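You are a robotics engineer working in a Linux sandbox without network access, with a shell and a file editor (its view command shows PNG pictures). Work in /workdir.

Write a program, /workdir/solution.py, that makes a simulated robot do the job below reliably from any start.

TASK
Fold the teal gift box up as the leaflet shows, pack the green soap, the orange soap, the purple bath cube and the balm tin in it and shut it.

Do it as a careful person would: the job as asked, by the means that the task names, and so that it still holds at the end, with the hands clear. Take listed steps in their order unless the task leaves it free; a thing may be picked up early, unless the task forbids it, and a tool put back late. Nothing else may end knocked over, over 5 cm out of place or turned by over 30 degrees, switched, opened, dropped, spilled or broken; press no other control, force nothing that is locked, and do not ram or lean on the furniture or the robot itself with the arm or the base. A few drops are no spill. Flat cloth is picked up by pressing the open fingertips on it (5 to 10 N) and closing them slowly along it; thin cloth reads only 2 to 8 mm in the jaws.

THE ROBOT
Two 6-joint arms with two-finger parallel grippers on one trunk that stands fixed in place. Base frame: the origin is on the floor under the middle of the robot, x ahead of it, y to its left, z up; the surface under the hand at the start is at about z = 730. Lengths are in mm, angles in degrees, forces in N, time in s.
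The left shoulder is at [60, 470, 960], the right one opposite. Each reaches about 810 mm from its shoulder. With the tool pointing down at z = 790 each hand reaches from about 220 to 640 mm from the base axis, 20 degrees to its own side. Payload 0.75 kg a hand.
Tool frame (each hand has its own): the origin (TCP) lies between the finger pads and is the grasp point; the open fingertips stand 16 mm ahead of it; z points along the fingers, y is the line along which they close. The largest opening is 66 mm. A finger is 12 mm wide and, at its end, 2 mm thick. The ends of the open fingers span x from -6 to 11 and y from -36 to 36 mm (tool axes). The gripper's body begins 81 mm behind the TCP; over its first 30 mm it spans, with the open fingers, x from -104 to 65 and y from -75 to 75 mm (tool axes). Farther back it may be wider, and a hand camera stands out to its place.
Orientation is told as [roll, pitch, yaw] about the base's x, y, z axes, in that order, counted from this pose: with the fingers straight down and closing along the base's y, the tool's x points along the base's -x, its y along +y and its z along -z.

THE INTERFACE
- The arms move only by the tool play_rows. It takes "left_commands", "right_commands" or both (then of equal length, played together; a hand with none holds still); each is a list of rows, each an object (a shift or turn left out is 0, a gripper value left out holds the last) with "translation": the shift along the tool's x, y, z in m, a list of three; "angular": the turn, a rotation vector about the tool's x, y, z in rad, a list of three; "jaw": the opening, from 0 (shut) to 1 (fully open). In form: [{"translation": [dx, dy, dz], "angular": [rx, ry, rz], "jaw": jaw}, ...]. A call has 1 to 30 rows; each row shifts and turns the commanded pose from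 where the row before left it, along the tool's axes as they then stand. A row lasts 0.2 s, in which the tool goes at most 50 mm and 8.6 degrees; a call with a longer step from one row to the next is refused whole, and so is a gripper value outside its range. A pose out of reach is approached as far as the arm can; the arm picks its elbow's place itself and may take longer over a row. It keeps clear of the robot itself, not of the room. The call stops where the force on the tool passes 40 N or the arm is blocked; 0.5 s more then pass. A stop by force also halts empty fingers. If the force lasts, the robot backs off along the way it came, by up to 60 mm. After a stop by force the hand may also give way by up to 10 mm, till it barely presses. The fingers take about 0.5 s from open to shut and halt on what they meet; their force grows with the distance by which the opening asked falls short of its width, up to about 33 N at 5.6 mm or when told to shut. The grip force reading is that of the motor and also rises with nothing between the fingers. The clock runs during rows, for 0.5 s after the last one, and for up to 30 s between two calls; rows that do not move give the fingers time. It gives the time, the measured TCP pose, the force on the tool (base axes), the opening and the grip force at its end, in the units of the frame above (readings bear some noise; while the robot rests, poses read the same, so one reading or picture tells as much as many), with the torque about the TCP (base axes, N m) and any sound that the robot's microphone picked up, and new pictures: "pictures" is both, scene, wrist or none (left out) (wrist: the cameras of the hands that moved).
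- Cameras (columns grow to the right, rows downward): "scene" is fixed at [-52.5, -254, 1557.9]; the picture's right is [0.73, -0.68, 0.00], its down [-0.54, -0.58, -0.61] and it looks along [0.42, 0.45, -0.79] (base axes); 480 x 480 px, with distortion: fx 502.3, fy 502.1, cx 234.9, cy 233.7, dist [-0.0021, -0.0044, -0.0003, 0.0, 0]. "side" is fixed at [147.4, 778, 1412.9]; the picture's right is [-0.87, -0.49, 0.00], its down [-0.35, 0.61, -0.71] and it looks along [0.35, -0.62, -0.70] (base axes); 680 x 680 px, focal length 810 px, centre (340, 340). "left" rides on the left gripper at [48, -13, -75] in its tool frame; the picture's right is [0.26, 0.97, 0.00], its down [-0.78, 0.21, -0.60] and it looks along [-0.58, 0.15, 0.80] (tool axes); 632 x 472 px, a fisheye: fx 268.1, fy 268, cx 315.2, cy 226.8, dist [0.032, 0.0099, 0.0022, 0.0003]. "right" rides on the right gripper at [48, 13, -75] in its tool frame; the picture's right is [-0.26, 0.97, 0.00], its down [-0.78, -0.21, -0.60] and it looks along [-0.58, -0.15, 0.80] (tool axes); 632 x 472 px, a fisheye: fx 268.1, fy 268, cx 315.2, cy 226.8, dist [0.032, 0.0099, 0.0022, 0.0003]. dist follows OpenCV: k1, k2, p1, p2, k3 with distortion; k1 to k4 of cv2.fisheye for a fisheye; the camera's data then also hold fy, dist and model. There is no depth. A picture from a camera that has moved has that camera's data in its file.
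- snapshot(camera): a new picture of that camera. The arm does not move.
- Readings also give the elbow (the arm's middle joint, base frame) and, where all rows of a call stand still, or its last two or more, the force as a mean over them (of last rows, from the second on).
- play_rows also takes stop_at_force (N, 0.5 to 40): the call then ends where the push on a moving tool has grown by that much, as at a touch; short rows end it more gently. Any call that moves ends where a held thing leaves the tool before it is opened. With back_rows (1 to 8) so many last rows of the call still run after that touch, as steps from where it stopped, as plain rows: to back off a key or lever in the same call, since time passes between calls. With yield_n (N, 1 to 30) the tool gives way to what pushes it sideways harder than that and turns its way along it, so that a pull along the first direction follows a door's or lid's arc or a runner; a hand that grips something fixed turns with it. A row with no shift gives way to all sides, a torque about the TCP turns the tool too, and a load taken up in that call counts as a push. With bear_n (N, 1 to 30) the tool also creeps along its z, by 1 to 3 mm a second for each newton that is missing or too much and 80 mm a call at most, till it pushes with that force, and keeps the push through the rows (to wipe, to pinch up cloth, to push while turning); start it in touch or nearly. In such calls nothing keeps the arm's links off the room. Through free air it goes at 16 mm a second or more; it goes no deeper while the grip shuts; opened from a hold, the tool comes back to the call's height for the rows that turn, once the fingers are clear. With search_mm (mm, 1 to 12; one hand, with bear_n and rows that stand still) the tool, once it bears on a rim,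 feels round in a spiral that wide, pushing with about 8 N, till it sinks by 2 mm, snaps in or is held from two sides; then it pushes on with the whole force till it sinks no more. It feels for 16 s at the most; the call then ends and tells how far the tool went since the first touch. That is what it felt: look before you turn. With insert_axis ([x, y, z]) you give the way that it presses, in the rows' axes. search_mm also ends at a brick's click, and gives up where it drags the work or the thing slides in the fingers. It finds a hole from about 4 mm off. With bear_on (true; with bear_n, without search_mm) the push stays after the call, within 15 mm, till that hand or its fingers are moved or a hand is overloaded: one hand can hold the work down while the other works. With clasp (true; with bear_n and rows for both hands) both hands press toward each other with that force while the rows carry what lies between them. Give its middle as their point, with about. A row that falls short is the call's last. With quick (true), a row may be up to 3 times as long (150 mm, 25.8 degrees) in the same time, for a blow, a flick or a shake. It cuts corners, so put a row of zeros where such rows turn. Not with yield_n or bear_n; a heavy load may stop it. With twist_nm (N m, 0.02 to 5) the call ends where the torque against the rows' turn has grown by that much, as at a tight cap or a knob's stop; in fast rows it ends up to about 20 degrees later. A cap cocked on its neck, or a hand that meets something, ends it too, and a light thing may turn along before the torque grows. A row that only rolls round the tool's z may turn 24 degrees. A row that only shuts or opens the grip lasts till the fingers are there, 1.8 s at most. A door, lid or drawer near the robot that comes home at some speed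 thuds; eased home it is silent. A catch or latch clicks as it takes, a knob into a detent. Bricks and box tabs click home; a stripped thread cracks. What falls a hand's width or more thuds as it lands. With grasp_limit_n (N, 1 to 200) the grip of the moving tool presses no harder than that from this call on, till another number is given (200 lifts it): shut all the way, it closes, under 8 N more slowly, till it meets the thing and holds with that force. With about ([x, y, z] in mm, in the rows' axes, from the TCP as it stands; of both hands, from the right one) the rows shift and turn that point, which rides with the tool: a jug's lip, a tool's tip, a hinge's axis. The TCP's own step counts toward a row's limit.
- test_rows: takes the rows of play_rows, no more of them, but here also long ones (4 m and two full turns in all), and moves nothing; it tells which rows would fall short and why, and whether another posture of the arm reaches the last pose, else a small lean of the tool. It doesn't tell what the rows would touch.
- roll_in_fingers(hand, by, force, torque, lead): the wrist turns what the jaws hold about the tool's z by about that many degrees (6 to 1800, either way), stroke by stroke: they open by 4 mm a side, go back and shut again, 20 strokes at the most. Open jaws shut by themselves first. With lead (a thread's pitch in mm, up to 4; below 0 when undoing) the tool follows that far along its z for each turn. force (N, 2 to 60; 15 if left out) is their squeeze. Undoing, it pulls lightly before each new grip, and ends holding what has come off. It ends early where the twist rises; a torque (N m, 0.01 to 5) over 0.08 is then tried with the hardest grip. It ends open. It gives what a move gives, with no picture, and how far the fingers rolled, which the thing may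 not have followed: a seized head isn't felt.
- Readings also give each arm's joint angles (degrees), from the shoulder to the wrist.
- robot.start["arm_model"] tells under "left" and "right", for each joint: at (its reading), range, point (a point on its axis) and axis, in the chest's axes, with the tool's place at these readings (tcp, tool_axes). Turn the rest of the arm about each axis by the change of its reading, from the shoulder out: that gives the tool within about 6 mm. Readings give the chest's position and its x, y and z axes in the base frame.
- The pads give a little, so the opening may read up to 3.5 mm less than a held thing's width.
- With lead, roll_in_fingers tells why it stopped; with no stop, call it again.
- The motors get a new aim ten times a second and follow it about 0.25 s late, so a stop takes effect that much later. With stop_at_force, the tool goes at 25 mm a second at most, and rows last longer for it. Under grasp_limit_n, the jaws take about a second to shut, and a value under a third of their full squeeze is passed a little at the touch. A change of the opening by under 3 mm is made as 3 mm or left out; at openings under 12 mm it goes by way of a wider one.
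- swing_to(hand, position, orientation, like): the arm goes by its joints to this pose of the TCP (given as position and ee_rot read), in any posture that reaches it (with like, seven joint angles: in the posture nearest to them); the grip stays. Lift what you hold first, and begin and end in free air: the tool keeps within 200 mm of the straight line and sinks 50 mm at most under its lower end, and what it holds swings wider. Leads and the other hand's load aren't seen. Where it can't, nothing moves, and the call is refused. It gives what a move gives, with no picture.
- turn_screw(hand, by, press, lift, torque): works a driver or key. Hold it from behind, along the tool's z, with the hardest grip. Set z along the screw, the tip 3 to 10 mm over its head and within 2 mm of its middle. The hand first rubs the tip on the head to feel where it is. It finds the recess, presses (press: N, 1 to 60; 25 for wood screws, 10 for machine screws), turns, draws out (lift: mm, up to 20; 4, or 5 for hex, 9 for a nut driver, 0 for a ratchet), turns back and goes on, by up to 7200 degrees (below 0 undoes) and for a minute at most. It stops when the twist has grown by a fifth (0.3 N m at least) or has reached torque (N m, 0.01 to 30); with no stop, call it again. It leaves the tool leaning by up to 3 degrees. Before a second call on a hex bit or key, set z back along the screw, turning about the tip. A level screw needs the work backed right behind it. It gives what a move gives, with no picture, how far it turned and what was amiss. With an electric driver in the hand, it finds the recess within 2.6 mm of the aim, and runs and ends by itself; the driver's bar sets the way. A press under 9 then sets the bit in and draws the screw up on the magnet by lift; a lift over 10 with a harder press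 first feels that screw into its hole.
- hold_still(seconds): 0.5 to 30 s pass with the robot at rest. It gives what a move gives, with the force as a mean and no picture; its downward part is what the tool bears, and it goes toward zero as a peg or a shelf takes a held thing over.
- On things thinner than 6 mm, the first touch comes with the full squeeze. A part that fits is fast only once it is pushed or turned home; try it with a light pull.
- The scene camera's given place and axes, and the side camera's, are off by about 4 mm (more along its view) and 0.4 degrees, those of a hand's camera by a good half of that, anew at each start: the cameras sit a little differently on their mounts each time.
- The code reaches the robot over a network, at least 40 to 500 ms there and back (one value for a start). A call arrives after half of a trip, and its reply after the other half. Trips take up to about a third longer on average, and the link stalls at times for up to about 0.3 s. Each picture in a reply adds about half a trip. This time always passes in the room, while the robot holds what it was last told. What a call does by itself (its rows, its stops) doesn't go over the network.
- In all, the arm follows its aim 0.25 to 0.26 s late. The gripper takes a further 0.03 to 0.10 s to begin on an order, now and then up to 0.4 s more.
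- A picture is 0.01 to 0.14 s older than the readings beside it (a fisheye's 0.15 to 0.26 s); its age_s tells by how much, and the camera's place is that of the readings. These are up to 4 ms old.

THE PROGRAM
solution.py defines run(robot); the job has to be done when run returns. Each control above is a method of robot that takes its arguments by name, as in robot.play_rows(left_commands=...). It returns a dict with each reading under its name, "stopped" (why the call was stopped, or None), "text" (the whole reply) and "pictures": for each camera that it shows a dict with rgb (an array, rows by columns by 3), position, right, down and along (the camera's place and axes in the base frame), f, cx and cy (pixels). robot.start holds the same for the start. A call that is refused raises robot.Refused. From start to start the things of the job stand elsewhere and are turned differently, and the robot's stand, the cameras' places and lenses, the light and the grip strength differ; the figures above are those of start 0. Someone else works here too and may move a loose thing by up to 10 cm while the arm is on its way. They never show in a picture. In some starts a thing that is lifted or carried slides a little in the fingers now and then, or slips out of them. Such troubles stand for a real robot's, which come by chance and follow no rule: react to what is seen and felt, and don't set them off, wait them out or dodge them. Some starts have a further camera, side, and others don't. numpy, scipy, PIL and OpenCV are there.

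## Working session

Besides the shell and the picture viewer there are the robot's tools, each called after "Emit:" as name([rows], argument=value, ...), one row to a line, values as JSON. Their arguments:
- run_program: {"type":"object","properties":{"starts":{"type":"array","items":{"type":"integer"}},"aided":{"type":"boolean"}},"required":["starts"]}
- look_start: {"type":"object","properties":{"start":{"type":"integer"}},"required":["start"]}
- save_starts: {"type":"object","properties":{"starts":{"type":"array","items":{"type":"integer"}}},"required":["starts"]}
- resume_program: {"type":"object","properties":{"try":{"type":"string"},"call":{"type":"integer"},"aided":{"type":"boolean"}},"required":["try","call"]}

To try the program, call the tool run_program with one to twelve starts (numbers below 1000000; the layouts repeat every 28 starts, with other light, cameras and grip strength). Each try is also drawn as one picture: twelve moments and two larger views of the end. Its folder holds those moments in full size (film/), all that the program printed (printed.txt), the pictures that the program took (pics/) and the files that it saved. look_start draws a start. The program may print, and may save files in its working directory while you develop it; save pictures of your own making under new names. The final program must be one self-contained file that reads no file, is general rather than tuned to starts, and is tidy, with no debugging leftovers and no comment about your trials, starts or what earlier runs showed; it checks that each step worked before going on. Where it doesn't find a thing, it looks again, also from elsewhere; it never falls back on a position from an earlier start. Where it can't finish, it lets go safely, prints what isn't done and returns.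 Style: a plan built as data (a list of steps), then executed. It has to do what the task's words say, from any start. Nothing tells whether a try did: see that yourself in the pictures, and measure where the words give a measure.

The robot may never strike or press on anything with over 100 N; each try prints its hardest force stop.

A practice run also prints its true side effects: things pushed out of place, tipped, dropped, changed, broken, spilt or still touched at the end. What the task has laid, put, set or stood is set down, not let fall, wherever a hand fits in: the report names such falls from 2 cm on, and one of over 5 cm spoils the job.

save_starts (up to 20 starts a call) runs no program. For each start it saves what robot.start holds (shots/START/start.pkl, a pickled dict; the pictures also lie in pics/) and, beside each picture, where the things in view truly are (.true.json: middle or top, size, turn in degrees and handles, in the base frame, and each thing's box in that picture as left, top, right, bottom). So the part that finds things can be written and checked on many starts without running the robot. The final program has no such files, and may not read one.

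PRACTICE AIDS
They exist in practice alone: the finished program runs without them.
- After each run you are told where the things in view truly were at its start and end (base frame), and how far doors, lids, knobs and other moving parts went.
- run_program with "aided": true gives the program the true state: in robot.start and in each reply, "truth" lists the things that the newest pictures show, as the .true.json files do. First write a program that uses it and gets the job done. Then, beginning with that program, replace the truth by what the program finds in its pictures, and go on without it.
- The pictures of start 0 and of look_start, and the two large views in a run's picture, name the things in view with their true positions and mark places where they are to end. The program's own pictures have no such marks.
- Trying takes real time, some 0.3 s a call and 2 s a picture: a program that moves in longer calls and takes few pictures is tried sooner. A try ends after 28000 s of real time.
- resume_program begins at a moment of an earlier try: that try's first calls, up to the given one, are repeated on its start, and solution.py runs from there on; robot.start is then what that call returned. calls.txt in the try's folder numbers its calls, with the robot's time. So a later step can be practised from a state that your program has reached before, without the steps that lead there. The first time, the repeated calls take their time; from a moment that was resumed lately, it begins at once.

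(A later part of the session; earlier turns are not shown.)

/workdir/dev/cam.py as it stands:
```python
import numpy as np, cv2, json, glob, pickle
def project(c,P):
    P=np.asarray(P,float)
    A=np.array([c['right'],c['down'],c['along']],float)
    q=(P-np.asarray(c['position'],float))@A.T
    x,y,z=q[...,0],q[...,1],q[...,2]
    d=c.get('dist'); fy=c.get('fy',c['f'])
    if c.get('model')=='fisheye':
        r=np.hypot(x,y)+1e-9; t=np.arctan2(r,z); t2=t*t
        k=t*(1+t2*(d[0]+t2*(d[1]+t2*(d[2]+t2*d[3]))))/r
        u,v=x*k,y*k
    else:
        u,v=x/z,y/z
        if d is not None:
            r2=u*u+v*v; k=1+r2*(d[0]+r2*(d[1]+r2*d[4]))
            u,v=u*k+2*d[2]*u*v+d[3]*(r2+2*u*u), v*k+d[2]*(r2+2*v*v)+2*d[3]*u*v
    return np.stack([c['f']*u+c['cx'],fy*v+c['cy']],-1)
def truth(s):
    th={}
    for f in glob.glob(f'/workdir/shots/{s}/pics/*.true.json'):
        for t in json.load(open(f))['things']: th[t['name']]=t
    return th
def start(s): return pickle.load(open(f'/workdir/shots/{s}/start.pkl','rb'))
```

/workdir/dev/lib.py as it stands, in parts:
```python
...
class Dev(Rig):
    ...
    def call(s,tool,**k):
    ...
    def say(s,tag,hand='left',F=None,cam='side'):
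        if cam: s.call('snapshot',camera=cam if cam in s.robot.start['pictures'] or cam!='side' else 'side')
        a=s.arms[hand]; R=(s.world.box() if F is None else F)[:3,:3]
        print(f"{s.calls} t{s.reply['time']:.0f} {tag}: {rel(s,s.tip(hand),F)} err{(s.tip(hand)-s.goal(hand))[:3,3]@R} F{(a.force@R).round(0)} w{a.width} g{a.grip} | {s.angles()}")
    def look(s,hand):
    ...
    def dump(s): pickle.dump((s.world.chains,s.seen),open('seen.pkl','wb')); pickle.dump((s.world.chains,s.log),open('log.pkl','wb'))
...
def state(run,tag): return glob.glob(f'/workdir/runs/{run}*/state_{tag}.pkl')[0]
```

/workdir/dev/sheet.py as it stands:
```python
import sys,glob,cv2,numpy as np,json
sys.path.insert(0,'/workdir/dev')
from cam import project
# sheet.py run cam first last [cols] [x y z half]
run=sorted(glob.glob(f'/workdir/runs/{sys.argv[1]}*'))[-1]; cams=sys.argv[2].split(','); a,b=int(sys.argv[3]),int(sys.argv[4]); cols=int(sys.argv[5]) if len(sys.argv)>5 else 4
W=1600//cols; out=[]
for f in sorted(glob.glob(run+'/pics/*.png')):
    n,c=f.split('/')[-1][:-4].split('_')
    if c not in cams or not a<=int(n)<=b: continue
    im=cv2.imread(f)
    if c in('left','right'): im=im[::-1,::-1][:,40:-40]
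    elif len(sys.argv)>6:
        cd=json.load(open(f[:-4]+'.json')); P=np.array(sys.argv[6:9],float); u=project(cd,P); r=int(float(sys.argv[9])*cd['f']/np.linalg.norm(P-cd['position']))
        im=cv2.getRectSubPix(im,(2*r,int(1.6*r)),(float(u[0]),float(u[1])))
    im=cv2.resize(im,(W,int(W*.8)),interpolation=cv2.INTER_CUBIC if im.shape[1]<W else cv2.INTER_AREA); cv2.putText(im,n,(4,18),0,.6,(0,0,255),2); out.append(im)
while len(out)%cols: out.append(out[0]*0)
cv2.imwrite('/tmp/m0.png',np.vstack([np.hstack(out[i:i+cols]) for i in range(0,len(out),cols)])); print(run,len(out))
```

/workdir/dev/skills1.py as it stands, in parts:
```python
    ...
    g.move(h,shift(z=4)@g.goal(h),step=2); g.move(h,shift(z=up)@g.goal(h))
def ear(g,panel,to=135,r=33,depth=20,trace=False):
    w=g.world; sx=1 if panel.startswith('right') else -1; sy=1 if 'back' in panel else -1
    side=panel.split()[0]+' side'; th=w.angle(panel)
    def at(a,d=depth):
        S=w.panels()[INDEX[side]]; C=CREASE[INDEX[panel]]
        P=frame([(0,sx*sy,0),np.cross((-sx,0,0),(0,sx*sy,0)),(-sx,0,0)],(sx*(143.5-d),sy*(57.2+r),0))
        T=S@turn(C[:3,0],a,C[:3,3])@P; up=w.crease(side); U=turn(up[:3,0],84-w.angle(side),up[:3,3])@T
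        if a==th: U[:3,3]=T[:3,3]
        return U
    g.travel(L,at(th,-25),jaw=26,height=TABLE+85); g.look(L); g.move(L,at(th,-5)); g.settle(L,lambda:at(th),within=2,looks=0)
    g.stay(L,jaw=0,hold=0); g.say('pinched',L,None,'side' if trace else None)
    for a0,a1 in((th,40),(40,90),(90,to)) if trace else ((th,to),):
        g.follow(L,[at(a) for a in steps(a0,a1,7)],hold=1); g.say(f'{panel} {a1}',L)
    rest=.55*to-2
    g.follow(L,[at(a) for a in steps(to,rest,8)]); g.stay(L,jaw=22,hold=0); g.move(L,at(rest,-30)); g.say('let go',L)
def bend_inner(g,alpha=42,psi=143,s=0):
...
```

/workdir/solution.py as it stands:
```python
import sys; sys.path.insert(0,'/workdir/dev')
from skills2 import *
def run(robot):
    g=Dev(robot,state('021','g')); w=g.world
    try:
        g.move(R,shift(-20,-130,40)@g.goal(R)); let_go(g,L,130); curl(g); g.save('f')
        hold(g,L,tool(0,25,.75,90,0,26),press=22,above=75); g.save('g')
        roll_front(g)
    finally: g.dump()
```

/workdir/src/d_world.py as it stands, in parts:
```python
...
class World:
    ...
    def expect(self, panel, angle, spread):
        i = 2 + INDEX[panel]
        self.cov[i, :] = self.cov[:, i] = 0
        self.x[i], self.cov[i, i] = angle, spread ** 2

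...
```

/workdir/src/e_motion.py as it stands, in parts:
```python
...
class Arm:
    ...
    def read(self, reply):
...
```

Emit:
resume_program(try="021_start19", call=327, aided=true)

```text
start 19: the program ran to its end; ended at 538 s after 44 calls; force stops 0; side effects: gift box is still touched; gift box inner is still touched; picture: runs/023_start19/film.png
truly, at the start (base frame, mm): teal gift box middle [380.0, 225.0, 731.0], turned -8.0 degrees; green soap middle [463.0, -88.0, 747.0], turned -146.0 degrees; teal gift box inside top [380.0, 226.0, 732.0], turned -8.0 degrees; orange soap middle [346.0, -58.0, 747.0], turned -153.0 degrees; purple bath cube middle [388.0, -131.0, 747.0], turned -144.0 degrees; balm tin middle [421.0, -15.0, 747.0], turned -150.0 degrees; teal gift box front wall middle [368.0, 139.0, 731.0], turned to -0.0 degrees (shut 90.0, open 0.0); teal gift box wall top middle [364.0, 110.0, 731.0], turned to -0.0 degrees (shut 90.0, open 0.0); teal gift box inner wall middle [360.0, 81.0, 731.0], turned to 0.0 degrees (shut 90.0, open 0.0); teal gift box right front ear middle [485.0, 123.0, 731.0], turned to -0.0 degrees (shut 90.0, open 0.0); teal gift box right side middle [497.0, 209.0, 731.0], turned to -0.0 degrees (shut 90.0, open 0.0); teal gift box left front ear middle [251.0, 155.0, 731.0], turned to -0.0 degrees (shut 90.0, open 0.0); teal gift box left side middle [263.0, 241.0, 731.0], turned to -0.0 degrees (shut 90.0, open 0.0); teal gift box back wall middle [392.0, 311.0, 731.0], turned to -0.0 degrees (shut 90.0, open 0.0); bamboo soap board middle [404.0, -73.0, 734.0], turned -150.0 degrees; teal gift box right back ear middle [508.0, 294.0, 731.0], turned to 0.0 degrees (shut 90.0, open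 0.0)
truly, at the end (base frame, mm): teal gift box middle [335.0, 220.0, 731.0], turned -4.0 degrees; green soap middle [463.0, -88.0, 747.0], turned -146.0 degrees; teal gift box inside top [335.0, 221.0, 732.0], turned -4.0 degrees; orange soap middle [346.0, -58.0, 747.0], turned -153.0 degrees; purple bath cube middle [388.0, -131.0, 747.0], turned -144.0 degrees; balm tin middle [421.0, -15.0, 747.0], turned -150.0 degrees; teal gift box wall top middle [332.0, 178.0, 785.0], turned to 9.4 degrees (shut 90.0, open 0.0); teal gift box front wall middle [331.0, 169.0, 757.0], turned to 107.3 degrees (shut 90.0, open 0.0); teal gift box inner wall middle [334.0, 205.0, 789.0], turned to 59.3 degrees (shut 90.0, open 0.0); teal gift box back wall middle [342.0, 306.0, 731.0], turned to 0.0 degrees (shut 90.0, open 0.0); teal gift box left front ear middle [252.0, 194.0, 761.0], turned to 147.6 degrees (shut 90.0, open 0.0); teal gift box right back ear middle [411.0, 282.0, 763.0], turned to 68.8 degrees (shut 90.0, open 0.0); teal gift box left back ear middle [270.0, 292.0, 763.0], turned to 69.4 degrees (shut 90.0, open 0.0); teal gift box left side middle [239.0, 227.0, 757.0], turned to 77.4 degrees (shut 90.0, open 0.0); teal gift box right side middle [432.0, 213.0, 757.0], turned to 77.4 degrees (shut 90.0, open 0.0); teal gift box right front ear middle [414.0, 182.0, 761.0], turned to 147.6 degrees (shut 90.0, open 0.0)
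truly, parts that move: teal gift box front wall turns from 90 (shut) to 0 (open) degrees: -0 at the start, -0 to 107.3 on the way, 107.3 at the end; teal gift box wall top turns from 90 (shut) to 0 (open) degrees: -0 at the start, -1 to 13.5 on the way, 9.4 at the end; teal gift box inner wall turns from 90 (shut) to 0 (open) degrees: 0 at the start, 0 to 97.2 on the way, 59.3 at the end; teal gift box right front ear turns from 90 (shut) to 0 (open) degrees: -0 at the start, -0 to 147.6 on the way, 147.6 at the end; teal gift box right side turns from 90 (shut) to 0 (open) degrees: -0 at the start, -0 to 83 on the way, 77.4 at the end; teal gift box left front ear turns from 90 (shut) to 0 (open) degrees: -0 at the start, -0 to 147.6 on the way, 147.6 at the end; teal gift box left side turns from 90 (shut) to 0 (open) degrees: -0 at the start, -0 to 77.4 on the way, 77.4 at the end; teal gift box back wall turns from 90 (shut) to 0 (open) degrees: -0 at the start, -0.1 to 0.2 on the way, 0 at the end
resumed 327
!! 331 None {'left hand out of reach, approached as far as the arm can': 'row 19 (row 19: the arm would meet the other arm; short by 16.0 mm and 0.0 degrees)'}
338 t498 pinched: [ 0.8 70.2 46.7] [  20.3    0.3 -180. ] err[-0.  -1.3 -2.9] F[ 1. -3.  0.] w1.1 g25.4 | rs=73 ls=68 rfe=69 lfe=68 rbe=69 lbe=70 fw=20 wt=9 iw=40 box 334 221 731 y-4 t0
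340 t503 bent: [-2.7 31.  51.1] [-56.5  -0.8 179.9] err[-4.   4.1  8.1] F[-2.  1.  7.] w1.1 g25.8 | rs=75 ls=71 rfe=76 lfe=80 rbe=69 lbe=70 fw=34 wt=13 iw=97 box 336 221 731 y-3 t0
345 t508 released: [  1.7  50.3 110.8] [ -2.6  -0.3 179.5] err[1.  0.7 6.9] F[ 1. -1. -6.] w65.9 g0.1 | rs=75 ls=71 rfe=69 lfe=68 rbe=69 lbe=69 fw=25 wt=3 iw=49 box 334 220 731 y-4 t0
## saved f call 345
350 t518 hold: [ 1.2 20.9  3.7] [-0.9 26.3 88.5] err[ 1.2 -4.1  2.9] F[-10.   3.  26.] w0.0 g20.3 | rs=75 ls=71 rfe=69 lfe=68 rbe=69 lbe=69 fw=25 wt=3 iw=49 box 334 220 731 y-4 t0
## saved g call 350
356 t525 before: [ -25.2 -134.    11.1] [39.8  3.8  1.3] err[-0.2 -0.8 -1.1] F[ -5. -10.   5.] w0.0 g19.9 | rs=75 ls=71 rfe=69 lfe=68 rbe=69 lbe=69 fw=25 wt=3 iw=49 box 334 220 731 y-4 t0
359 t528 arc50: [ -24.3 -102.3   29. ] [39.9  3.8  1.3] err[ 0.6 -2.5 -2.6] F[ -5. -15.   5.] w0.0 g20.0 | rs=74 ls=71 rfe=70 lfe=68 rbe=69 lbe=69 fw=42 wt=3 iw=49 box 335 220 731 y-4 t0
361 t530 arc86: [-23.9 -81.6  33.1] [39.5  3.7  1.3] err[ 0.7 -1.5 -0.8] F[ -6. -16.   4.] w33.7 g0.1 | rs=70 ls=64 rfe=87 lfe=88 rbe=69 lbe=69 fw=82 wt=3 iw=48 box 335 220 731 y-4 t0
363 t532 apex: [-24.1 -68.8  54.1] [39.5  3.8  1.2] err[ 0.5 -2.2 -2.9] F[ -6. -16.   4.] w33.7 g0.0 | rs=71 ls=65 rfe=99 lfe=101 rbe=69 lbe=69 fw=92 wt=2 iw=43 box 335 220 731 y-4 t0
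365 t534 over: [-23.8 -49.   56.8] [39.8  3.6  1.5] err[ 0.8 -1.4 -1.1] F[ -7. -18.   5.] w33.7 g0.0 | rs=72 ls=70 rfe=122 lfe=120 rbe=69 lbe=69 fw=101 wt=4 iw=50 box 335 220 731 y-4 t0
367 t535 down37: [-23.8 -46.   53.1] [40.6  3.5  1.5] err[0.8 1.5 5.2] F[ -4. -14.   9.] w34.0 g1.2 | rs=73 ls=73 rfe=127 lfe=127 rbe=69 lbe=69 fw=102 wt=6 iw=57 box 335 220 731 y-4 t0
369 t537 down27: [-23.6 -42.9  50.6] [41.3  3.4  1.6] err[ 1.   4.7 12.7] F[ -5. -13.  12.] w34.4 g2.6 | rs=75 ls=75 rfe=136 lfe=136 rbe=69 lbe=69 fw=104 wt=8 iw=59 box 335 220 731 y-4 t0
371 t538 down17: [-23.4 -39.6  47.8] [42.1  3.1  1.7] err[ 1.2  8.  19.9] F[ -5. -15.  16.] w34.8 g2.4 | rs=77 ls=77 rfe=148 lfe=148 rbe=69 lbe=69 fw=107 wt=9 iw=59 box 335 220 731 y-4 t0
## saved h call 371
```

```bash
cd /workdir && ls runs/023_start19/pics | tail -22 | tr '\n' ' '; python3 dev/sheet.py 023 side 0 9999 4 335 200 770 120 >/dev/null; ls runs/023_start19/pics | wc -l
```

```text
398_left.json 398_left.png 401_left.json 401_left.png 406_right.json 406_right.png 410_side.json 410_side.png 413_side.json 413_side.png 415_side.json 415_side.png 417_side.json 417_side.png 419_side.json 419_side.png 421_side.json 421_side.png 423_side.json 423_side.png 425_side.json 425_side.png 32
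```

```bash
cd /workdir && python3 dev/sheet.py 023 side 413 425 4 335 190 770 120
```

```text
/workdir/runs/023_start19 8
```

View /tmp/m0.png

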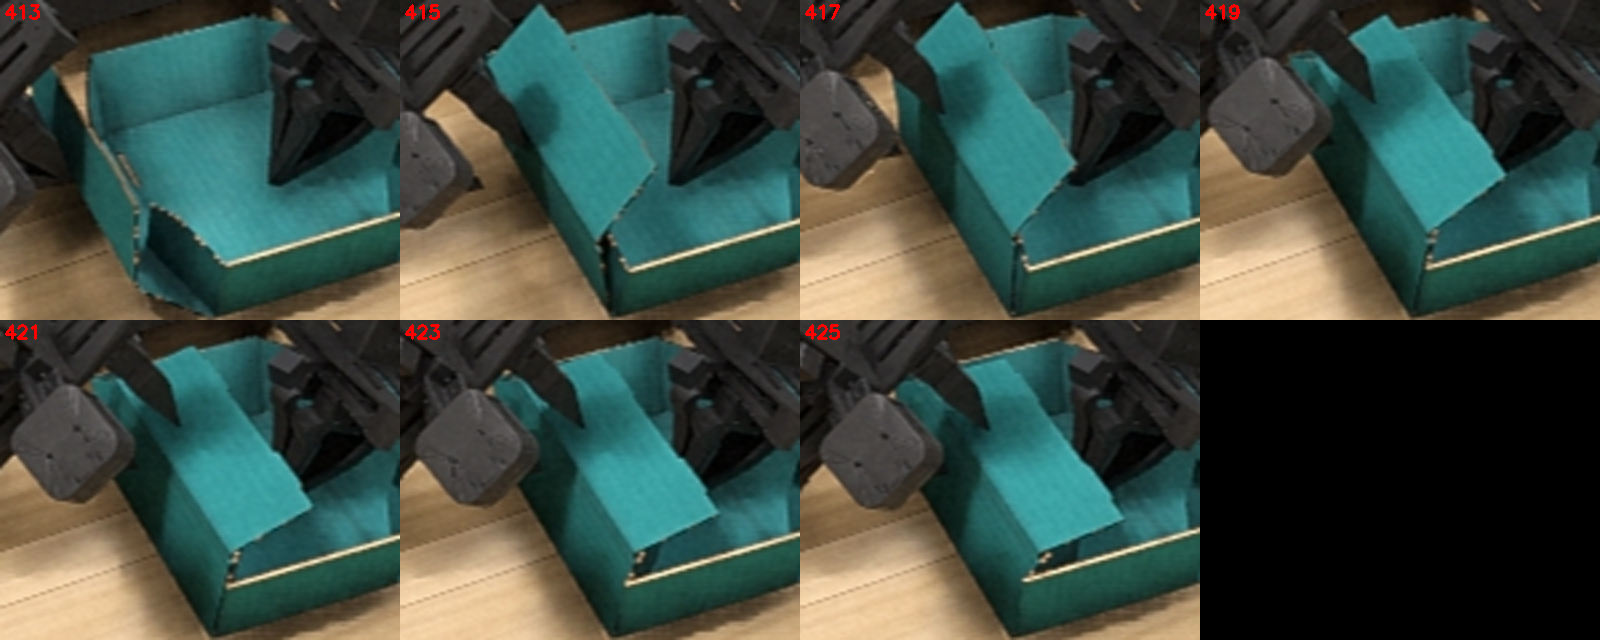

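```bash
cd /workdir && grep -hE "flat|bent|upright|opened|released" runs/01[5-9]_start19/printed.txt runs/010*/printed.txt runs/011*/printed.txt| cut -c1-200 | tail -50
```

```text
29 t37 released: [-4.5 20.  54.1] [23.3  0.2 -0. ] err[-4.6  1.3  2.2] F[ 4.  9. -6.] w65.9 g0.0 | rs=10 box 376 227 731 y-7 t0
51 t65 released: [-3.5 14.1 61.9] [27.   0.4 -0.8] err[-3.6 -3.6 -1.9] F[ 5.  9. -6.] w65.9 g0.1 | rs=16 box 366 229 731 y-7 t0
71 t89 released: [ 0.3 17.1 71.8] [27.8 -0.2 -0.4] err[0.3 0.  2.2] F[ 0.  2. -5.] w65.9 g0.1 | rs=24 box 356 231 731 y-8 t0
82 t103 bent: [  2.9 -14.8  33.5] [25.1 -0.3  0.3] err[ 2.9 -0.6  2.7] F[ 6.  8. -5.] w1.5 g12.1 | rs=113 ls=1 box 356 229 732 y-7 t1
89 t109 released: [-1.2  3.1 93.6] [-3.7 -0.1 -0.3] err[-1.4  0.3  0.2] F[ 0. -1. -6.] w65.9 g0.2 | rs=57 ls=1 fw=1 box 342 237 731 y-9 t0
105 t123 released: [ 1.7 18.9 50.2] [-23.7   0.  179.7] err[ 1.7  0.1 -1.6] F[-0.  3. -6.] w65.9 g0.0 | rs=57 ls=1 lfe=1 fw=1 box 342 237 731 y-9 t0
121 t138 released: [ 0.5 22.3 49.3] [ -23.8    0.5 -179.7] err[ 0.5  3.5 -2.4] F[ 0.  2. -6.] w65.9 g0.1 | rs=57 ls=1 lfe=1 fw=1 box 342 237 731 y-9 t0
137 t151 released: [-2.2 20.7 47.7] [-23.7   0.2 179.9] err[-2.2  1.9 -4.1] F[ 0.  3. -6.] w65.9 g0.0 | rs=57 ls=1 lfe=1 fw=1 box 342 237 731 y-9 t0
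100 t122 bent: [ 3.1 -5.8 16. ] [24.7 -0.2  0. ] err[3.1 0.7 2.3] F[ 5.  8. -6.] w1.1 g18.0 | rs=112 ls=2 box 341 236 735 y-9 t2
109 t150 released: [-1.3 14.3 75.7] [ 0.1 -0.1 -0.7] err[-1.4  0.2  0.9] F[ 1.  1. -5.] w65.9 g0.0 | rs=65 ls=1 box 342 240 731 y-10 t0
121 t166 bent: [ 0.3 -5.3 16. ] [24.8 -0.4  0.6] err[0.2 1.  2.2] F[ 5.  8. -6.] w0.7 g25.7 | rs=112 ls=2 box 341 240 735 y-9 t2
128 t173 released: [-2.7 14.5 74.8] [ 0.1 -0.3 -0.2] err[-2.8  0.5 -0.2] F[-1. -1. -6.] w65.9 g0.1 | rs=65 ls=1 box 342 243 731 y-10 t0
138 t187 bent: [ 1.2 -9.9 12.2] [39.9 -0.1  0.2] err[ 1.2 -0.4  0.5] F[1. 3. 4.] w1.9 g5.4 | rs=127 ls=1 box 339 241 733 y-9 t1
145 t195 released: [-0.8 12.7 75.4] [ 0.1 -0.2 -0.4] err[-0.9 -1.3  0.5] F[-1. -2. -6.] w65.5 g0.0 | rs=69 ls=1 box 341 245 731 y-11 t0
154 t207 bent: [ 1.6 -9.8 11.6] [39.8 -0.3  0.4] err[ 1.5 -0.2  0. ] F[1. 3. 3.] w0.7 g26.7 | rs=128 ls=1 box 339 244 733 y-10 t1
161 t214 released: [-0.5 13.2 74.6] [-0.2 -0.3 -0.4] err[-0.6 -0.9 -0.5] F[-0.  1. -5.] w65.9 g0.0 | rs=71 ls=1 rfe=-1 box 340 249 731 y-11 t0
174 t230 bent: [  3.5 -10.5  10.4] [52.9 -0.3 -0.3] err[3.4 1.4 1.3] F[2. 4. 4.] w1.1 g22.0 | rs=141 ls=1 rfe=-2 rbe=-2 box 339 246 733 y-11 t1
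182 t239 released: [-0.3 14.4 75.5] [ 0.2 -0.2 -0.5] err[-0.4  0.3  0.5] F[ 0.  1. -6.] w65.9 g0.0 | rs=76 ls=1 rfe=-1 rbe=-1 box 340 251 731 y-12 t0
59 t94 released: [ 1.1 17.3 63. ] [35.1 -0.3 -0.3] err[1.1 2.9 4.6] F[ 3.  7. -6.] w65.9 g0.0 | rs=10 box 417 264 731 y-4 t0
74 t117 released: [-3.5 10.8 60.4] [27.5  0.6 -0.5] err[-3.7 -5.9 -5.1] F[ 5.  9. -5.] w65.9 g0.0 | rs=24 box 411 265 731 y-3 t0
86 t134 bent: [  1.5 -28.1  24.3] [42.4 -0.6 -0.2] err[ 1.5 -5.1 -0.3] F[1. 2. 6.] w1.9 g3.4 | rs=134 box 407 263 731 y-3 t0
88 t136 opened: [  1.7 -35.   16.4] [42.6 -0.4 -0.3] err[ 1.7 -6.7 -3.1] F[1. 3. 5.] w18.1 g0.9 | rs=137 box 406 263 731 y-3 t0
90 t138 upright: [ -0.7 -43.9  17.9] [ 0.4 -0.3 -0.3] err[-0.7 -0.6  0.2] F[-4. -8.  7.] w27.4 g0.7 | rs=142 rfe=-3 rbe=-3 box 403 266 731 y-3 t0
92 t140 flat: [ -0.3 -44.5  13.8] [ 0.9 -0.3  0.3] err[-0.3  2.4  4.1] F[-1.  5. 13.] w30.7 g0.4 | rs=146 rfe=-10 rbe=-10 box 403 266 731 y-3 t0
96 t144 released: [ -3.6 -14.3  80.7] [ 0.1  0.  -0.3] err[-3.6  1.4 -0.3] F[ 2.  5. -5.] w65.5 g0.0 | rs=82 box 388 271 731 y-6 t0
115 t163 released: [ 1.  14.3 54.7] [-24.1  -0.3 179.9] err[ 1.  -2.9  1.8] F[-2. -2. -5.] w65.9 g0.1 | rs=82 box 396 269 731 y-6 t0
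130 t186 released: [ 2.1 15.3 55.1] [ -24.5   -0.6 -179.8] err[ 2.1 -1.6  0.8] F[ 0.  2. -6.] w65.9 g0.0 | rs=82 ls=20 box 396 268 731 y-6 t0
141 t207 bent: [ -4.4 -25.   25.8] [ -43.6   -0.3 -179.9] err[-4.4  0.9 -0.9] F[2. 9. 8.] w1.5 g8.5 | rs=82 ls=136 box 396 265 731 y-6 t0
143 t208 opened: [ -3.4 -28.6  17.8] [ -43.9   -0.1 -179.9] err[-3.4  2.  -4.3] F[ 4. 10.  5.] w17.8 g0.6 | rs=82 ls=136 box 396 266 731 y-6 t0
145 t210 upright: [ -3.6 -41.6  17.1] [  -0.4   -0.2 -179.7] err[-3.6  3.1 -2.4] F[-4. -7. -5.] w26.3 g0.0 | rs=82 ls=73 lfe=-1 lbe=-1 box 443 270 731 y1 t0
147 t212 flat: [ -1.5 -43.6   5.4] [ -0.7  -0.  179.9] err[-1.5  4.9 -5.2] F[3. 7. 4.] w26.3 g0.3 | rs=82 ls=73 lfe=-1 lbe=-1 box 443 270 731 y1 t0
151 t216 released: [ -1.6 -15.5  84.6] [  0.3  -0.3 179.6] err[-1.6  0.2  0.5] F[ 1.  1. -6.] w65.9 g0.0 | rs=82 ls=73 lfe=-1 lbe=-1 box 444 270 731 y1 t0
225 t335 released: [  1.9  59.7 151.2] [  0.1   0.2 -89.7] err[0.5 3.4 0.7] F[-1.  1. -6.] w65.9 g0.0 | (rs=82) ls=77 rfe=-1 rbe=-1 lbe=-1 box 391 247 731 y-2 t0
```

```bash
cd /workdir && grep -lE "t122 bent" runs/*/printed.txt; f=$(grep -lE "t122 bent" runs/*/printed.txt); cut -c1-170 $f | head -24; sed -n 96,112p $(dirname $f)/calls.txt | cut -c1-120; cat $(dirname $f)/solution.py | head -40
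```

```text
runs/017_start19/printed.txt
resumed 89
95 t117 wedged: [ 2.5 14.9  7. ] [-0.2  0.  -0.2] err[ 2.5 -2.2 -0.2] F[-3. -6.  4.] w22.9 g0.1 | rs=60 ls=1 fw=1 box 345 238 731 y-10 t0
98 t120 pinched: [ 3.4 -0.4 15.4] [ 0.2 -0.1 -0.1] err[ 3.4 -0.4  0.4] F[ 5. 12. -5.] w1.1 g18.2 | rs=88 ls=1 box 342 236 735 y-10 t2
100 t122 bent: [ 3.1 -5.8 16. ] [24.7 -0.2  0. ] err[3.1 0.7 2.3] F[ 5.  8. -6.] w1.1 g18.0 | rs=112 ls=2 box 341 236 735 y-9 t2
   M [-16.7  20.4  22. ]
103 t144 back: [ 0.8 -1.3 14.6] [ 0.2  0.2 -0.6] err[ 0.8 -1.3 -0.4] F[ -5. -10.   2.] w1.1 g17.6 | rs=88 ls=2 fw=1 box 342 240 734 y-10 t2
   M [17.  -4.2 -6. ]
109 t150 released: [-1.3 14.3 75.7] [ 0.1 -0.1 -0.7] err[-1.4  0.2  0.9] F[ 1.  1. -5.] w65.9 g0.0 | rs=65 ls=1 box 342 240 731 y-10 t0
121 t166 bent: [ 0.3 -5.3 16. ] [24.8 -0.4  0.6] err[0.2 1.  2.2] F[ 5.  8. -6.] w0.7 g25.7 | rs=112 ls=2 box 341 240 735 y-9 t2
   M [-12.7  19.   17. ]
128 t173 released: [-2.7 14.5 74.8] [ 0.1 -0.3 -0.2] err[-2.8  0.5 -0.2] F[-1. -1. -6.] w65.9 g0.1 | rs=65 ls=1 box 342 243 731 y-10 t0
138 t187 bent: [ 1.2 -9.9 12.2] [39.9 -0.1  0.2] err[ 1.2 -0.4  0.5] F[1. 3. 4.] w1.9 g5.4 | rs=127 ls=1 box 339 241 733 y-9 t1
   M [-25.5 -16.    2. ]
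145 t195 released: [-0.8 12.7 75.4] [ 0.1 -0.2 -0.4] err[-0.9 -1.3  0.5] F[-1. -2. -6.] w65.5 g0.0 | rs=69 ls=1 box 341 245 731 y-11 t0
154 t207 bent: [ 1.6 -9.8 11.6] [39.8 -0.3  0.4] err[ 1.5 -0.2  0. ] F[1. 3. 3.] w0.7 g26.7 | rs=128 ls=1 box 339 244 733 y-10 t1
   M [-27.  -12.7   1. ]
161 t214 released: [-0.5 13.2 74.6] [-0.2 -0.3 -0.4] err[-0.6 -0.9 -0.5] F[-0.  1. -5.] w65.9 g0.0 | rs=71 ls=1 rfe=-1 box 340 249 731 y-11 t0
169 t224 wedged: [ 1.4 10.1 12.3] [-0.1 -0.2  0. ] err[ 1.4 -0.9 -0.8] F[-2. -4.  2.] w10.0 g0.3 | rs=73 ls=1 rfe=-1 box 343 248 731 y-11 t0
172 t227 pinched: [ 4.1  0.2 15.8] [ 0.3 -0.3 -0.4] err[4.1 0.3 0.8] F[ 4. 11. -5.] w1.1 g21.3 | rs=88 ls=1 rfe=-1 box 340 247 733 y-12 t1
174 t230 bent: [  3.5 -10.5  10.4] [52.9 -0.3 -0.3] err[3.4 1.4 1.3] F[2. 4. 4.] w1.1 g22.0 | rs=141 ls=1 rfe=-2 rbe=-2 box 339 246 733 y-11 t1
   M [-36.5   3.5  10. ]
176 t233 back: [ 1.8 -1.1 15. ] [ 0.6 -0.1 -0.4] err[ 1.8 -1.1  0. ] F[ -4. -10.   3.] w1.1 g22.1 | rs=90 ls=1 rfe=-1 rbe=-1 fw=1 bw=-1 box 340 252 733 y-12 t1
   M [18.7 -6.3 -7. ]
182 t239 released: [-0.3 14.4 75.5] [ 0.2 -0.2 -0.5] err[-0.4  0.3  0.5] F[ 0.  1. -6.] w65.9 g0.0 | rs=76 ls=1 rfe=-1 rbe=-1 box 340 251 731 y-12 t0
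96 118.8 s play_rows
97 120.1 s play_rows
98 120.2 s snapshot
99 121.9 s play_rows
100 122.0 s snapshot
101 142.8 s hold_still
102 144.2 s play_rows
103 144.3 s snapshot
104 145.8 s play_rows
105 147.1 s play_rows
106 148.3 s play_rows
107 149.7 s play_rows
108 149.9 s snapshot
109 150.4 s snapshot
110 152.2 s play_rows
111 152.6 s snapshot
112 155.2 s play_rows
import sys; sys.path.insert(0,'/workdir/dev')
from skills0 import *
def run(robot):
    g=Dev(robot,state('016','r2')); w=g.world; p='right side'
    try:
        bend(g,p,110,trace=True,wait=20)
        bend(g,p,110)
        bend(g,p,125)
        bend(g,p,125)
        bend(g,p,138,trace=True)
        g.save('x')
        g.call('hold_still',seconds=25); g.say('later')
    finally: g.dump()
```

```bash
cd /workdir && tail -3 runs/017_start19/printed.txt | cut -c1-200; python3 - <<'EOF'
import re
s=open('/workdir/dev/skills1.py').read()
s=s.replace("def ear(g,panel,to=135,r=33,depth=20,trace=False):","def ear(g,panel,to=135,r=33,depth=20,trace=False,wait=0):")
s=s.replace("    rest=.55*to-2\n","    pause(g,wait); rest=.55*to-2+(8 if wait else 0)\n")
s=s.replace("def ear(","def pause(g,t):\n    while t>0: g.call('hold_still',seconds=min(30,t)); t-=30\ndef ear(")
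open('/workdir/dev/skills1.py','w').write(s)
EOF
cat > solution.py <<'EOF'
import sys; sys.path.insert(0,'/workdir/dev')
from skills2 import *
def run(robot):
    g=Dev(robot,state('019','c')); w=g.world
    try:
        for t in(5,15,40,120):
            ear(g,'right back ear',135,wait=t); w.expect('right back ear',g.true['right back ear'],.2); print('waited',t)
        ear(g,'right front ear',152,wait=30); g.look(L)
        pause(g,60); g.say('later')
    finally: g.dump()
EOF
python3 dev/mock.py 19 runs/019_start19/state_c.pkl | cut -c1-110 | tail -5
```

```text
182 t239 released: [-0.3 14.4 75.5] [ 0.2 -0.2 -0.5] err[-0.4  0.3  0.5] F[ 0.  1. -6.] w65.9 g0.0 | rs=76 ls=1 rfe=-1 rbe=-1 box 340 251 731 y-12 t0
## saved x call 182
184 t265 later: [107.6  -7.6  81.5] [  1.   -0.7 -90.1] err[ 2.2 -4.4  6.5] F[ 3. -1. -3.] w65.9 g0.1 | rs=76 ls=1 rfe=-1 rbe=-1 box 340 251 731 y-12 t0
waited 120
243 t74 pinched: [ 95.4 -91.2  31.9] [ 6.  -0.1 90.6] err[-0.9 -1.  -0.2] F[0. 0. 0.] w0.0 g0.0 | (rs=81) (ls=
245 t79 right front ear 152: [ 82.  -27.1  36.3] [ -5.    2.8 -62.1] err[3.  1.  2.4] F[0. 0. 0.] w0.0 g0.0 | 
250 t83 let go: [ 73.1 -58.6 103.4] [-0.8  4.2  0.7] err[ 6.3 -1.1 17.9] F[0. 0. 0.] w22.0 g0.0 | (rs=81) (ls=
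254 t83 later: [ 73.1 -58.6 103.4] [-0.8  4.2  0.7] err[ 6.3 -1.1 17.9] F[0. 0. 0.] w22.0 g0.0 | (rs=81) (ls=7
```

Emit:
resume_program(try="019_start19", call=184, aided=true)

```text
start 19: the program ran to its end; ended at 637 s after 72 calls; force stops 0; side effects: gift box inner is still touched; picture: runs/024_start19/film.png
truly, at the start (base frame, mm): teal gift box middle [380.0, 225.0, 731.0], turned -8.0 degrees; green soap middle [463.0, -88.0, 747.0], turned -146.0 degrees; teal gift box inside top [380.0, 226.0, 732.0], turned -8.0 degrees; orange soap middle [346.0, -58.0, 747.0], turned -153.0 degrees; purple bath cube middle [388.0, -131.0, 747.0], turned -144.0 degrees; balm tin middle [421.0, -15.0, 747.0], turned -150.0 degrees; teal gift box front wall middle [368.0, 139.0, 731.0], turned to -0.0 degrees (shut 90.0, open 0.0); teal gift box wall top middle [364.0, 110.0, 731.0], turned to -0.0 degrees (shut 90.0, open 0.0); teal gift box inner wall middle [360.0, 81.0, 731.0], turned to 0.0 degrees (shut 90.0, open 0.0); teal gift box right front ear middle [485.0, 123.0, 731.0], turned to -0.0 degrees (shut 90.0, open 0.0); teal gift box right side middle [497.0, 209.0, 731.0], turned to -0.0 degrees (shut 90.0, open 0.0); teal gift box left front ear middle [251.0, 155.0, 731.0], turned to -0.0 degrees (shut 90.0, open 0.0); teal gift box left side middle [263.0, 241.0, 731.0], turned to -0.0 degrees (shut 90.0, open 0.0); teal gift box back wall middle [392.0, 311.0, 731.0], turned to -0.0 degrees (shut 90.0, open 0.0); bamboo soap board middle [404.0, -73.0, 734.0], turned -150.0 degrees; teal gift box right back ear middle [508.0, 294.0, 731.0], turned to 0.0 degrees (shut 90.0, open 0.0)
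truly, at the end (base frame, mm): teal gift box middle [394.0, 246.0, 731.0], turned -3.0 degrees; green soap middle [463.0, -88.0, 747.0], turned -146.0 degrees; teal gift box inside top [394.0, 247.0, 732.0], turned -3.0 degrees; orange soap middle [346.0, -58.0, 747.0], turned -153.0 degrees; purple bath cube middle [388.0, -131.0, 747.0], turned -144.0 degrees; balm tin middle [421.0, -15.0, 747.0], turned -150.0 degrees; teal gift box inner wall middle [385.0, 101.0, 731.0], turned to 0.2 degrees (shut 90.0, open 0.0); teal gift box wall top middle [387.0, 130.0, 731.0], turned to 0.1 degrees (shut 90.0, open 0.0); teal gift box right front ear middle [456.0, 185.0, 762.0], turned to 88.7 degrees (shut 90.0, open 0.0); teal gift box left front ear middle [290.0, 166.0, 757.0], turned to -0.8 degrees (shut 90.0, open 0.0); teal gift box front wall middle [389.0, 160.0, 731.0], turned to -0.5 degrees (shut 90.0, open 0.0); teal gift box right side middle [488.0, 241.0, 758.0], turned to 82.9 degrees (shut 90.0, open 0.0); teal gift box right back ear middle [463.0, 304.0, 761.0], turned to 80.9 degrees (shut 90.0, open 0.0); bamboo soap board middle [404.0, -73.0, 734.0], turned -150.0 degrees; teal gift box left side middle [295.0, 252.0, 757.0], turned to 72.5 degrees (shut 90.0, open 0.0); teal gift box back wall middle [399.0, 333.0, 731.0], turned to 0.2 degrees (shut 90.0, open 0.0)
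truly, parts that move: teal gift box front wall turns from 90 (shut) to 0 (open) degrees: -0 at the start, -3.3 to 0.1 on the way, -0.5 at the end; teal gift box wall top turns from 90 (shut) to 0 (open) degrees: -0 at the start, -0.1 to 1.6 on the way, 0.1 at the end; teal gift box inner wall turns from 90 (shut) to 0 (open) degrees: 0 at the start, 0 to 2.1 on the way, 0.2 at the end; teal gift box right front ear turns from 90 (shut) to 0 (open) degrees: -0 at the start, -2.3 to 149.7 on the way, 88.7 at the end; teal gift box right side turns from 90 (shut) to 0 (open) degrees: -0 at the start, -0 to 84.2 on the way, 82.9 at the end; teal gift box left front ear turns from 90 (shut) to 0 (open) degrees: -0 at the start, -0.8 to -0 on the way, -0.8 at the end; teal gift box left side turns from 90 (shut) to 0 (open) degrees: -0 at the start, -0 to 72.6 on the way, 72.5 at the end; teal gift box back wall turns from 90 (shut) to 0 (open) degrees: -0 at the start, -1.1 to 0.7 on the way, 0.2 at the end
.] w0.7 g25.7 | rs=84 (ls=73) lfe=-1 rbe=135 (lbe=-1) fw=-3 wt=2 iw=2 bw=-1 box 391 246 735 y-3 t0
199 t306 let go: [69.2 67.2 87.7] [-1.   5.5 -9.3] err[1.9 4.4 2.3] F[-3.  1. -6.] w21.8 g0.0 | rs=83 (ls=73) lfe=-1 rbe=79 (lbe=-1) fw=-1 box 392 246 731 y-3 t0
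waited 5
205 t314 pinched: [63.7 62.9 36.6] [ -1.1   5.6 -10.9] err[ 0.7 -0.7  0.2] F[ 5. -1.  6.] w0.7 g25.6 | rs=83 (ls=73) lfe=-1 rbe=79 (lbe=-1) fw=-1 box 392 246 731 y-3 t0
207 t316 right back ear 135: [71.7 34.1 36.3] [ 4.1  4.1 44.9] err[0.  0.7 1. ] F[-9.  5.  2.] w0.7 g26.1 | rs=83 (ls=73) lfe=-1 rbe=135 (lbe=-1) fw=-2 iw=1 box 392 246 732 y-3 t1
212 t336 let go: [66.4 64.4 85. ] [-1.   6.  -9.2] err[-0.9  1.6 -0.4] F[-2.  1. -6.] w21.8 g0.1 | rs=83 (ls=73) lfe=-1 rbe=80 (lbe=-1) box 392 246 731 y-3 t0
waited 15
217 t342 pinched: [62.6 62.5 36.6] [-1.   5.9 -9.6] err[-0.2 -0.2  0.3] F[-4.  2.  3.] w0.7 g26.0 | rs=83 (ls=73) lfe=-1 rbe=80 (lbe=-1) box 392 246 731 y-3 t0
219 t345 right back ear 135: [71.  33.5 36.2] [ 4.3  4.4 45.2] err[-0.2 -0.2  1. ] F[-11.   5.   3.] w0.7 g26.0 | rs=83 (ls=73) lfe=-1 rbe=135 (lbe=-1) fw=-2 iw=1 bw=1 box 391 247 732 y-3 t1
225 t390 let go: [66.7 64.  84.7] [-0.8  6.1 -9.6] err[-0.6  1.2 -0.7] F[-2.  0. -6.] w21.8 g0.1 | rs=83 (ls=73) lfe=-1 rbe=80 (lbe=-1) box 392 247 731 y-3 t0
waited 40
230 t396 pinched: [62.5 62.1 36.6] [-1.   6.  -9.5] err[-0.2 -0.5  0.2] F[1. 0. 8.] w0.7 g25.9 | rs=83 (ls=73) lfe=-1 rbe=80 (lbe=-1) box 392 247 731 y-3 t0
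232 t399 right back ear 135: [70.9 33.2 36.1] [ 4.4  4.3 45.3] err[-0.5 -0.6  0.9] F[-10.   5.   2.] w0.7 g25.7 | rs=83 (ls=73) lfe=-1 rbe=135 (lbe=-1) fw=-1 box 392 247 731 y-3 t0
240 t526 let go: [66.8 64.4 84.7] [-0.8  6.3 -9.6] err[-0.4  1.6 -0.8] F[-2. -1. -6.] w21.8 g0.0 | rs=83 (ls=73) lfe=-1 rbe=81 (lbe=-1) box 393 247 731 y-3 t0
waited 120
245 t534 pinched: [ 93.9 -90.4  30.9] [ 6.2 -0.5 90.9] err[-1.5 -0.1 -1.3] F[-3.  2.  6.] w1.1 g25.6 | rs=83 ls=72 lfe=-1 rbe=81 (lbe=-1) box 393 247 731 y-3 t0
247 t540 right front ear 152: [ 77.8 -29.7  34.4] [ -5.3   3.1 -61.2] err[-1.6 -0.8  0.3] F[-13.   5.   4.] w1.1 g26.0 | rs=82 ls=72 rfe=149 lfe=-1 rbe=81 (lbe=-1) fw=-1 box 394 246 731 y-3 t0
252 t575 let go: [ 66.2 -55.4  83.6] [0.5 6.2 0.9] err[-0.6  2.  -1.9] F[-2.  0. -6.] w21.8 g0.0 | rs=83 ls=72 rfe=89 lfe=-1 rbe=81 (lbe=-1) box 394 246 731 y-3 t0
256 t637 later: [ 72.  -56.6  95.9] [-0.   5.   1.5] err[ 4.1  0.2 10.1] F[ 2. -1. -1.] w21.8 g0.1 | rs=83 ls=72 rfe=89 lfe=-1 rbe=81 (lbe=-1) box 394 246 731 y-3 t0
```

```bash
cd /workdir && for r in 018 019 020; do echo "--- $r"; cat runs/${r}_start19/solution.py | tail -n +3; done; head -20 runs/018_start19/printed.txt | cut -c1-180
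```

```text
--- 018
def run(robot):
    g=Dev(robot,state('016','a')); w=g.world
    try:
        drag(g,(0,0),90,(15,40),0)
        drag(g,(0,0),90,(0,0),-15)
        drag(g,(0,86),90,(0,0),15)
        drag(g,(118,0),0,(0,0),10,press=8)
        drag(g,(0,0),90,(420-w.x[0],255-w.x[1]),-w.x[2],press=6)
        g.save('b')
        for panel in('right side','left side'):
            for i in range(3):
                if w.angle(panel)<19: lever(g,panel,52 if w.angle(panel)<8 and panel[0]=='r' else 42,trace=i==0)
            g.save(panel[0]+'1')
            if w.angle(panel)>=17: flatten(g,panel,165,trace=True)
            g.save(panel[0]+'2')
    finally: g.dump()
--- 019
def run(robot):
    g=Dev(robot,state('018','l2')); w=g.world
    try:
        recalibrate(g); w=g.world
        slide(g,(385,240))
        g.travel(L,w.box()@tool(0,100,170,90))
        for p in(tool(0,-260,170,90,-10,-20),tool(-60,-250,120,45,-10,-25),tool(-40,-220,100,0,-15,-25)):
            g.travel(R,w.box()@p,height=TABLE+150); g.loud=True; g.look(R)
        g.loud=False
        hold(g,R,tool(-55,-160,.75,0,-12,-30)); g.save('c')
        ear(g,'right back ear',trace=True); ear(g,'right front ear',trace=True); ear(g,'left back ear'); ear(g,'left front ear',trace=True)
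        g.travel(L,w.box()@tool(0,60,150,-90),jaw=OPEN); refresh(g,L,[])
        let_go(g,R); g.travel(R,tool(330,-170,900,0),jaw=OPEN); g.save('d')
    finally: g.dump()
--- 020
def run(robot):
    g=Dev(robot,state('019','c')); w=g.world
    try:
        ear(g,'right back ear',trace=True); ear(g,'right front ear',trace=True); ear(g,'left back ear')
        g.travel(L,w.box()@tool(0,100,130,90),jaw=OPEN); let_go(g,R,40); hold(g,R,tool(74,-162,.75,0,-5,-33),height=TABLE+40)
        ear(g,'left front ear',trace=True)
        g.travel(L,w.box()@tool(0,60,150,-90),jaw=OPEN); refresh(g,L,[])
        let_go(g,R); g.travel(R,tool(330,-170,900,0),jaw=OPEN); g.save('d')
        for i in range(3):
            if w.angle('inner wall')+w.angle('wall top')<19: lever(g,'inner wall',50,back=8.5)
        g.save('e')
        bend_inner(g); g.save('f')
    finally: g.dump()
resumed 7
drag (0, 0) wanted [391.  258.2] -8.2 hand [387.5 253.8  -8.1] seen [394.7 246.6  -7.5] 129  box 398 255 731 y-7 t0
drag (0, 0) wanted [395.  246.1] -22.4 hand [395.7 250.5 -21.1] seen [399.9 242.4 -11.4] 60  box 402 250 731 y-8 t0
  look 26 left 16 [390.8 232.6  -0. ] ([381.0, 241.0, 731.0], -11.0, 0)
drag (0, 86) wanted [399.1 240.9] 5.0 hand [398.8 240.1   4.6] seen [390.8 232.6  -0. ] 16  box 381 241 731 y-11 t0
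  look 28 left 0 [390.8 232.6  -0. ] ([381.0, 241.0, 731.0], -11.0, 0)
  look 32 left 15 [383.9 225.3   3.8] ([384.0, 243.0, 731.0], -5.0, 0)
drag (118, 0) wanted [390.8 232.6] 10.0 hand [389.7 227.8   9.5] seen [383.9 225.3   3.8] 15  box 384 243 731 y-5 t0
drag (0, 0) wanted [419.6 257.4] -0.7 hand [417.3 254.   -1.2] seen [415.7 252.8  -3.5] 147  box 416 264 731 y-4 t0
## saved b call 38
46 t79 right side above False flip0: [-0.6 22.5  1.5] [-2.   0.1 -0.1] err[-0.6 -2.5 -3.7] F[-0.  2. -0.] w65.9 g0.0 |  box 416 264 731 y-4 t0
49 t86 squeezed: [-0.3 22.6  0.7] [-1.9  0.  -0.1] err[-0.3 -2.4  0.8] F[-2. -2. 18.] w62.2 g10.4 |  box 418 264 731 y-3 t0
51 t88 rolled 13.0: [-0.7 21.4  7.6] [10.9  0.2 -0.1] err[-0.5 -2.8  0.7] F[ 2. 10. 12.] w61.4 g6.9 | rs=15 box 418 264 731 y-3 t0
53 t90 rolled 26.0: [-1.3 18.9 13.9] [23.7 -0.   0.3] err[-1.2 -3.2  0.3] F[ 2. 11.  9.] w59.9 g5.4 | rs=30 box 418 264 731 y-3 t0
55 t92 rolled 52: [-2.3  7.5 17.8] [47.9 -1.3  0.7] err[-2.3 -6.2 -6.9] F[-1.  6. 16.] w42.2 g0.1 | rs=10 box 419 263 731 y-3 t0
59 t94 released: [ 1.1 17.3 63. ] [35.1 -0.3 -0.3] err[1.1 2.9 4.6] F[ 3.  7. -6.] w65.9 g0.0 | rs=10 box 417 264 731 y-4 t0
66 t105 right side above False flip0: [ 1.7 26.7  9. ] [ 2.7 -0.2  0.2] err[1.7 1.7 1.6] F[1. 0. 2.] w65.9 g0.0 | rs=10 box 417 264 731 y-4 t0
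68 t112 squeezed: [ 0.  21.6  2. ] [ 2.  -0.2 -0. ] err[ 0.  -3.3 -0.2] F[-1. -5. 28.] w62.2 g9.6 | rs=10 box 417 264 731 y-4 t0
70 t115 rolled 42: [-2.7  8.5 21.3] [42.6 -1.3  0.7] err[-2.9 -7.7 -1.7] F[-2.  7. 24.] w56.6 g6.9 | rs=57 box 414 263 731 y-3 t0
74 t117 released: [-3.5 10.8 60.4] [27.5  0.6 -0.5] err[-3.7 -5.9 -5.1] F[ 5.  9. -5.] w65.9 g0.0 | rs=24 box 411 265 731 y-3 t0
```

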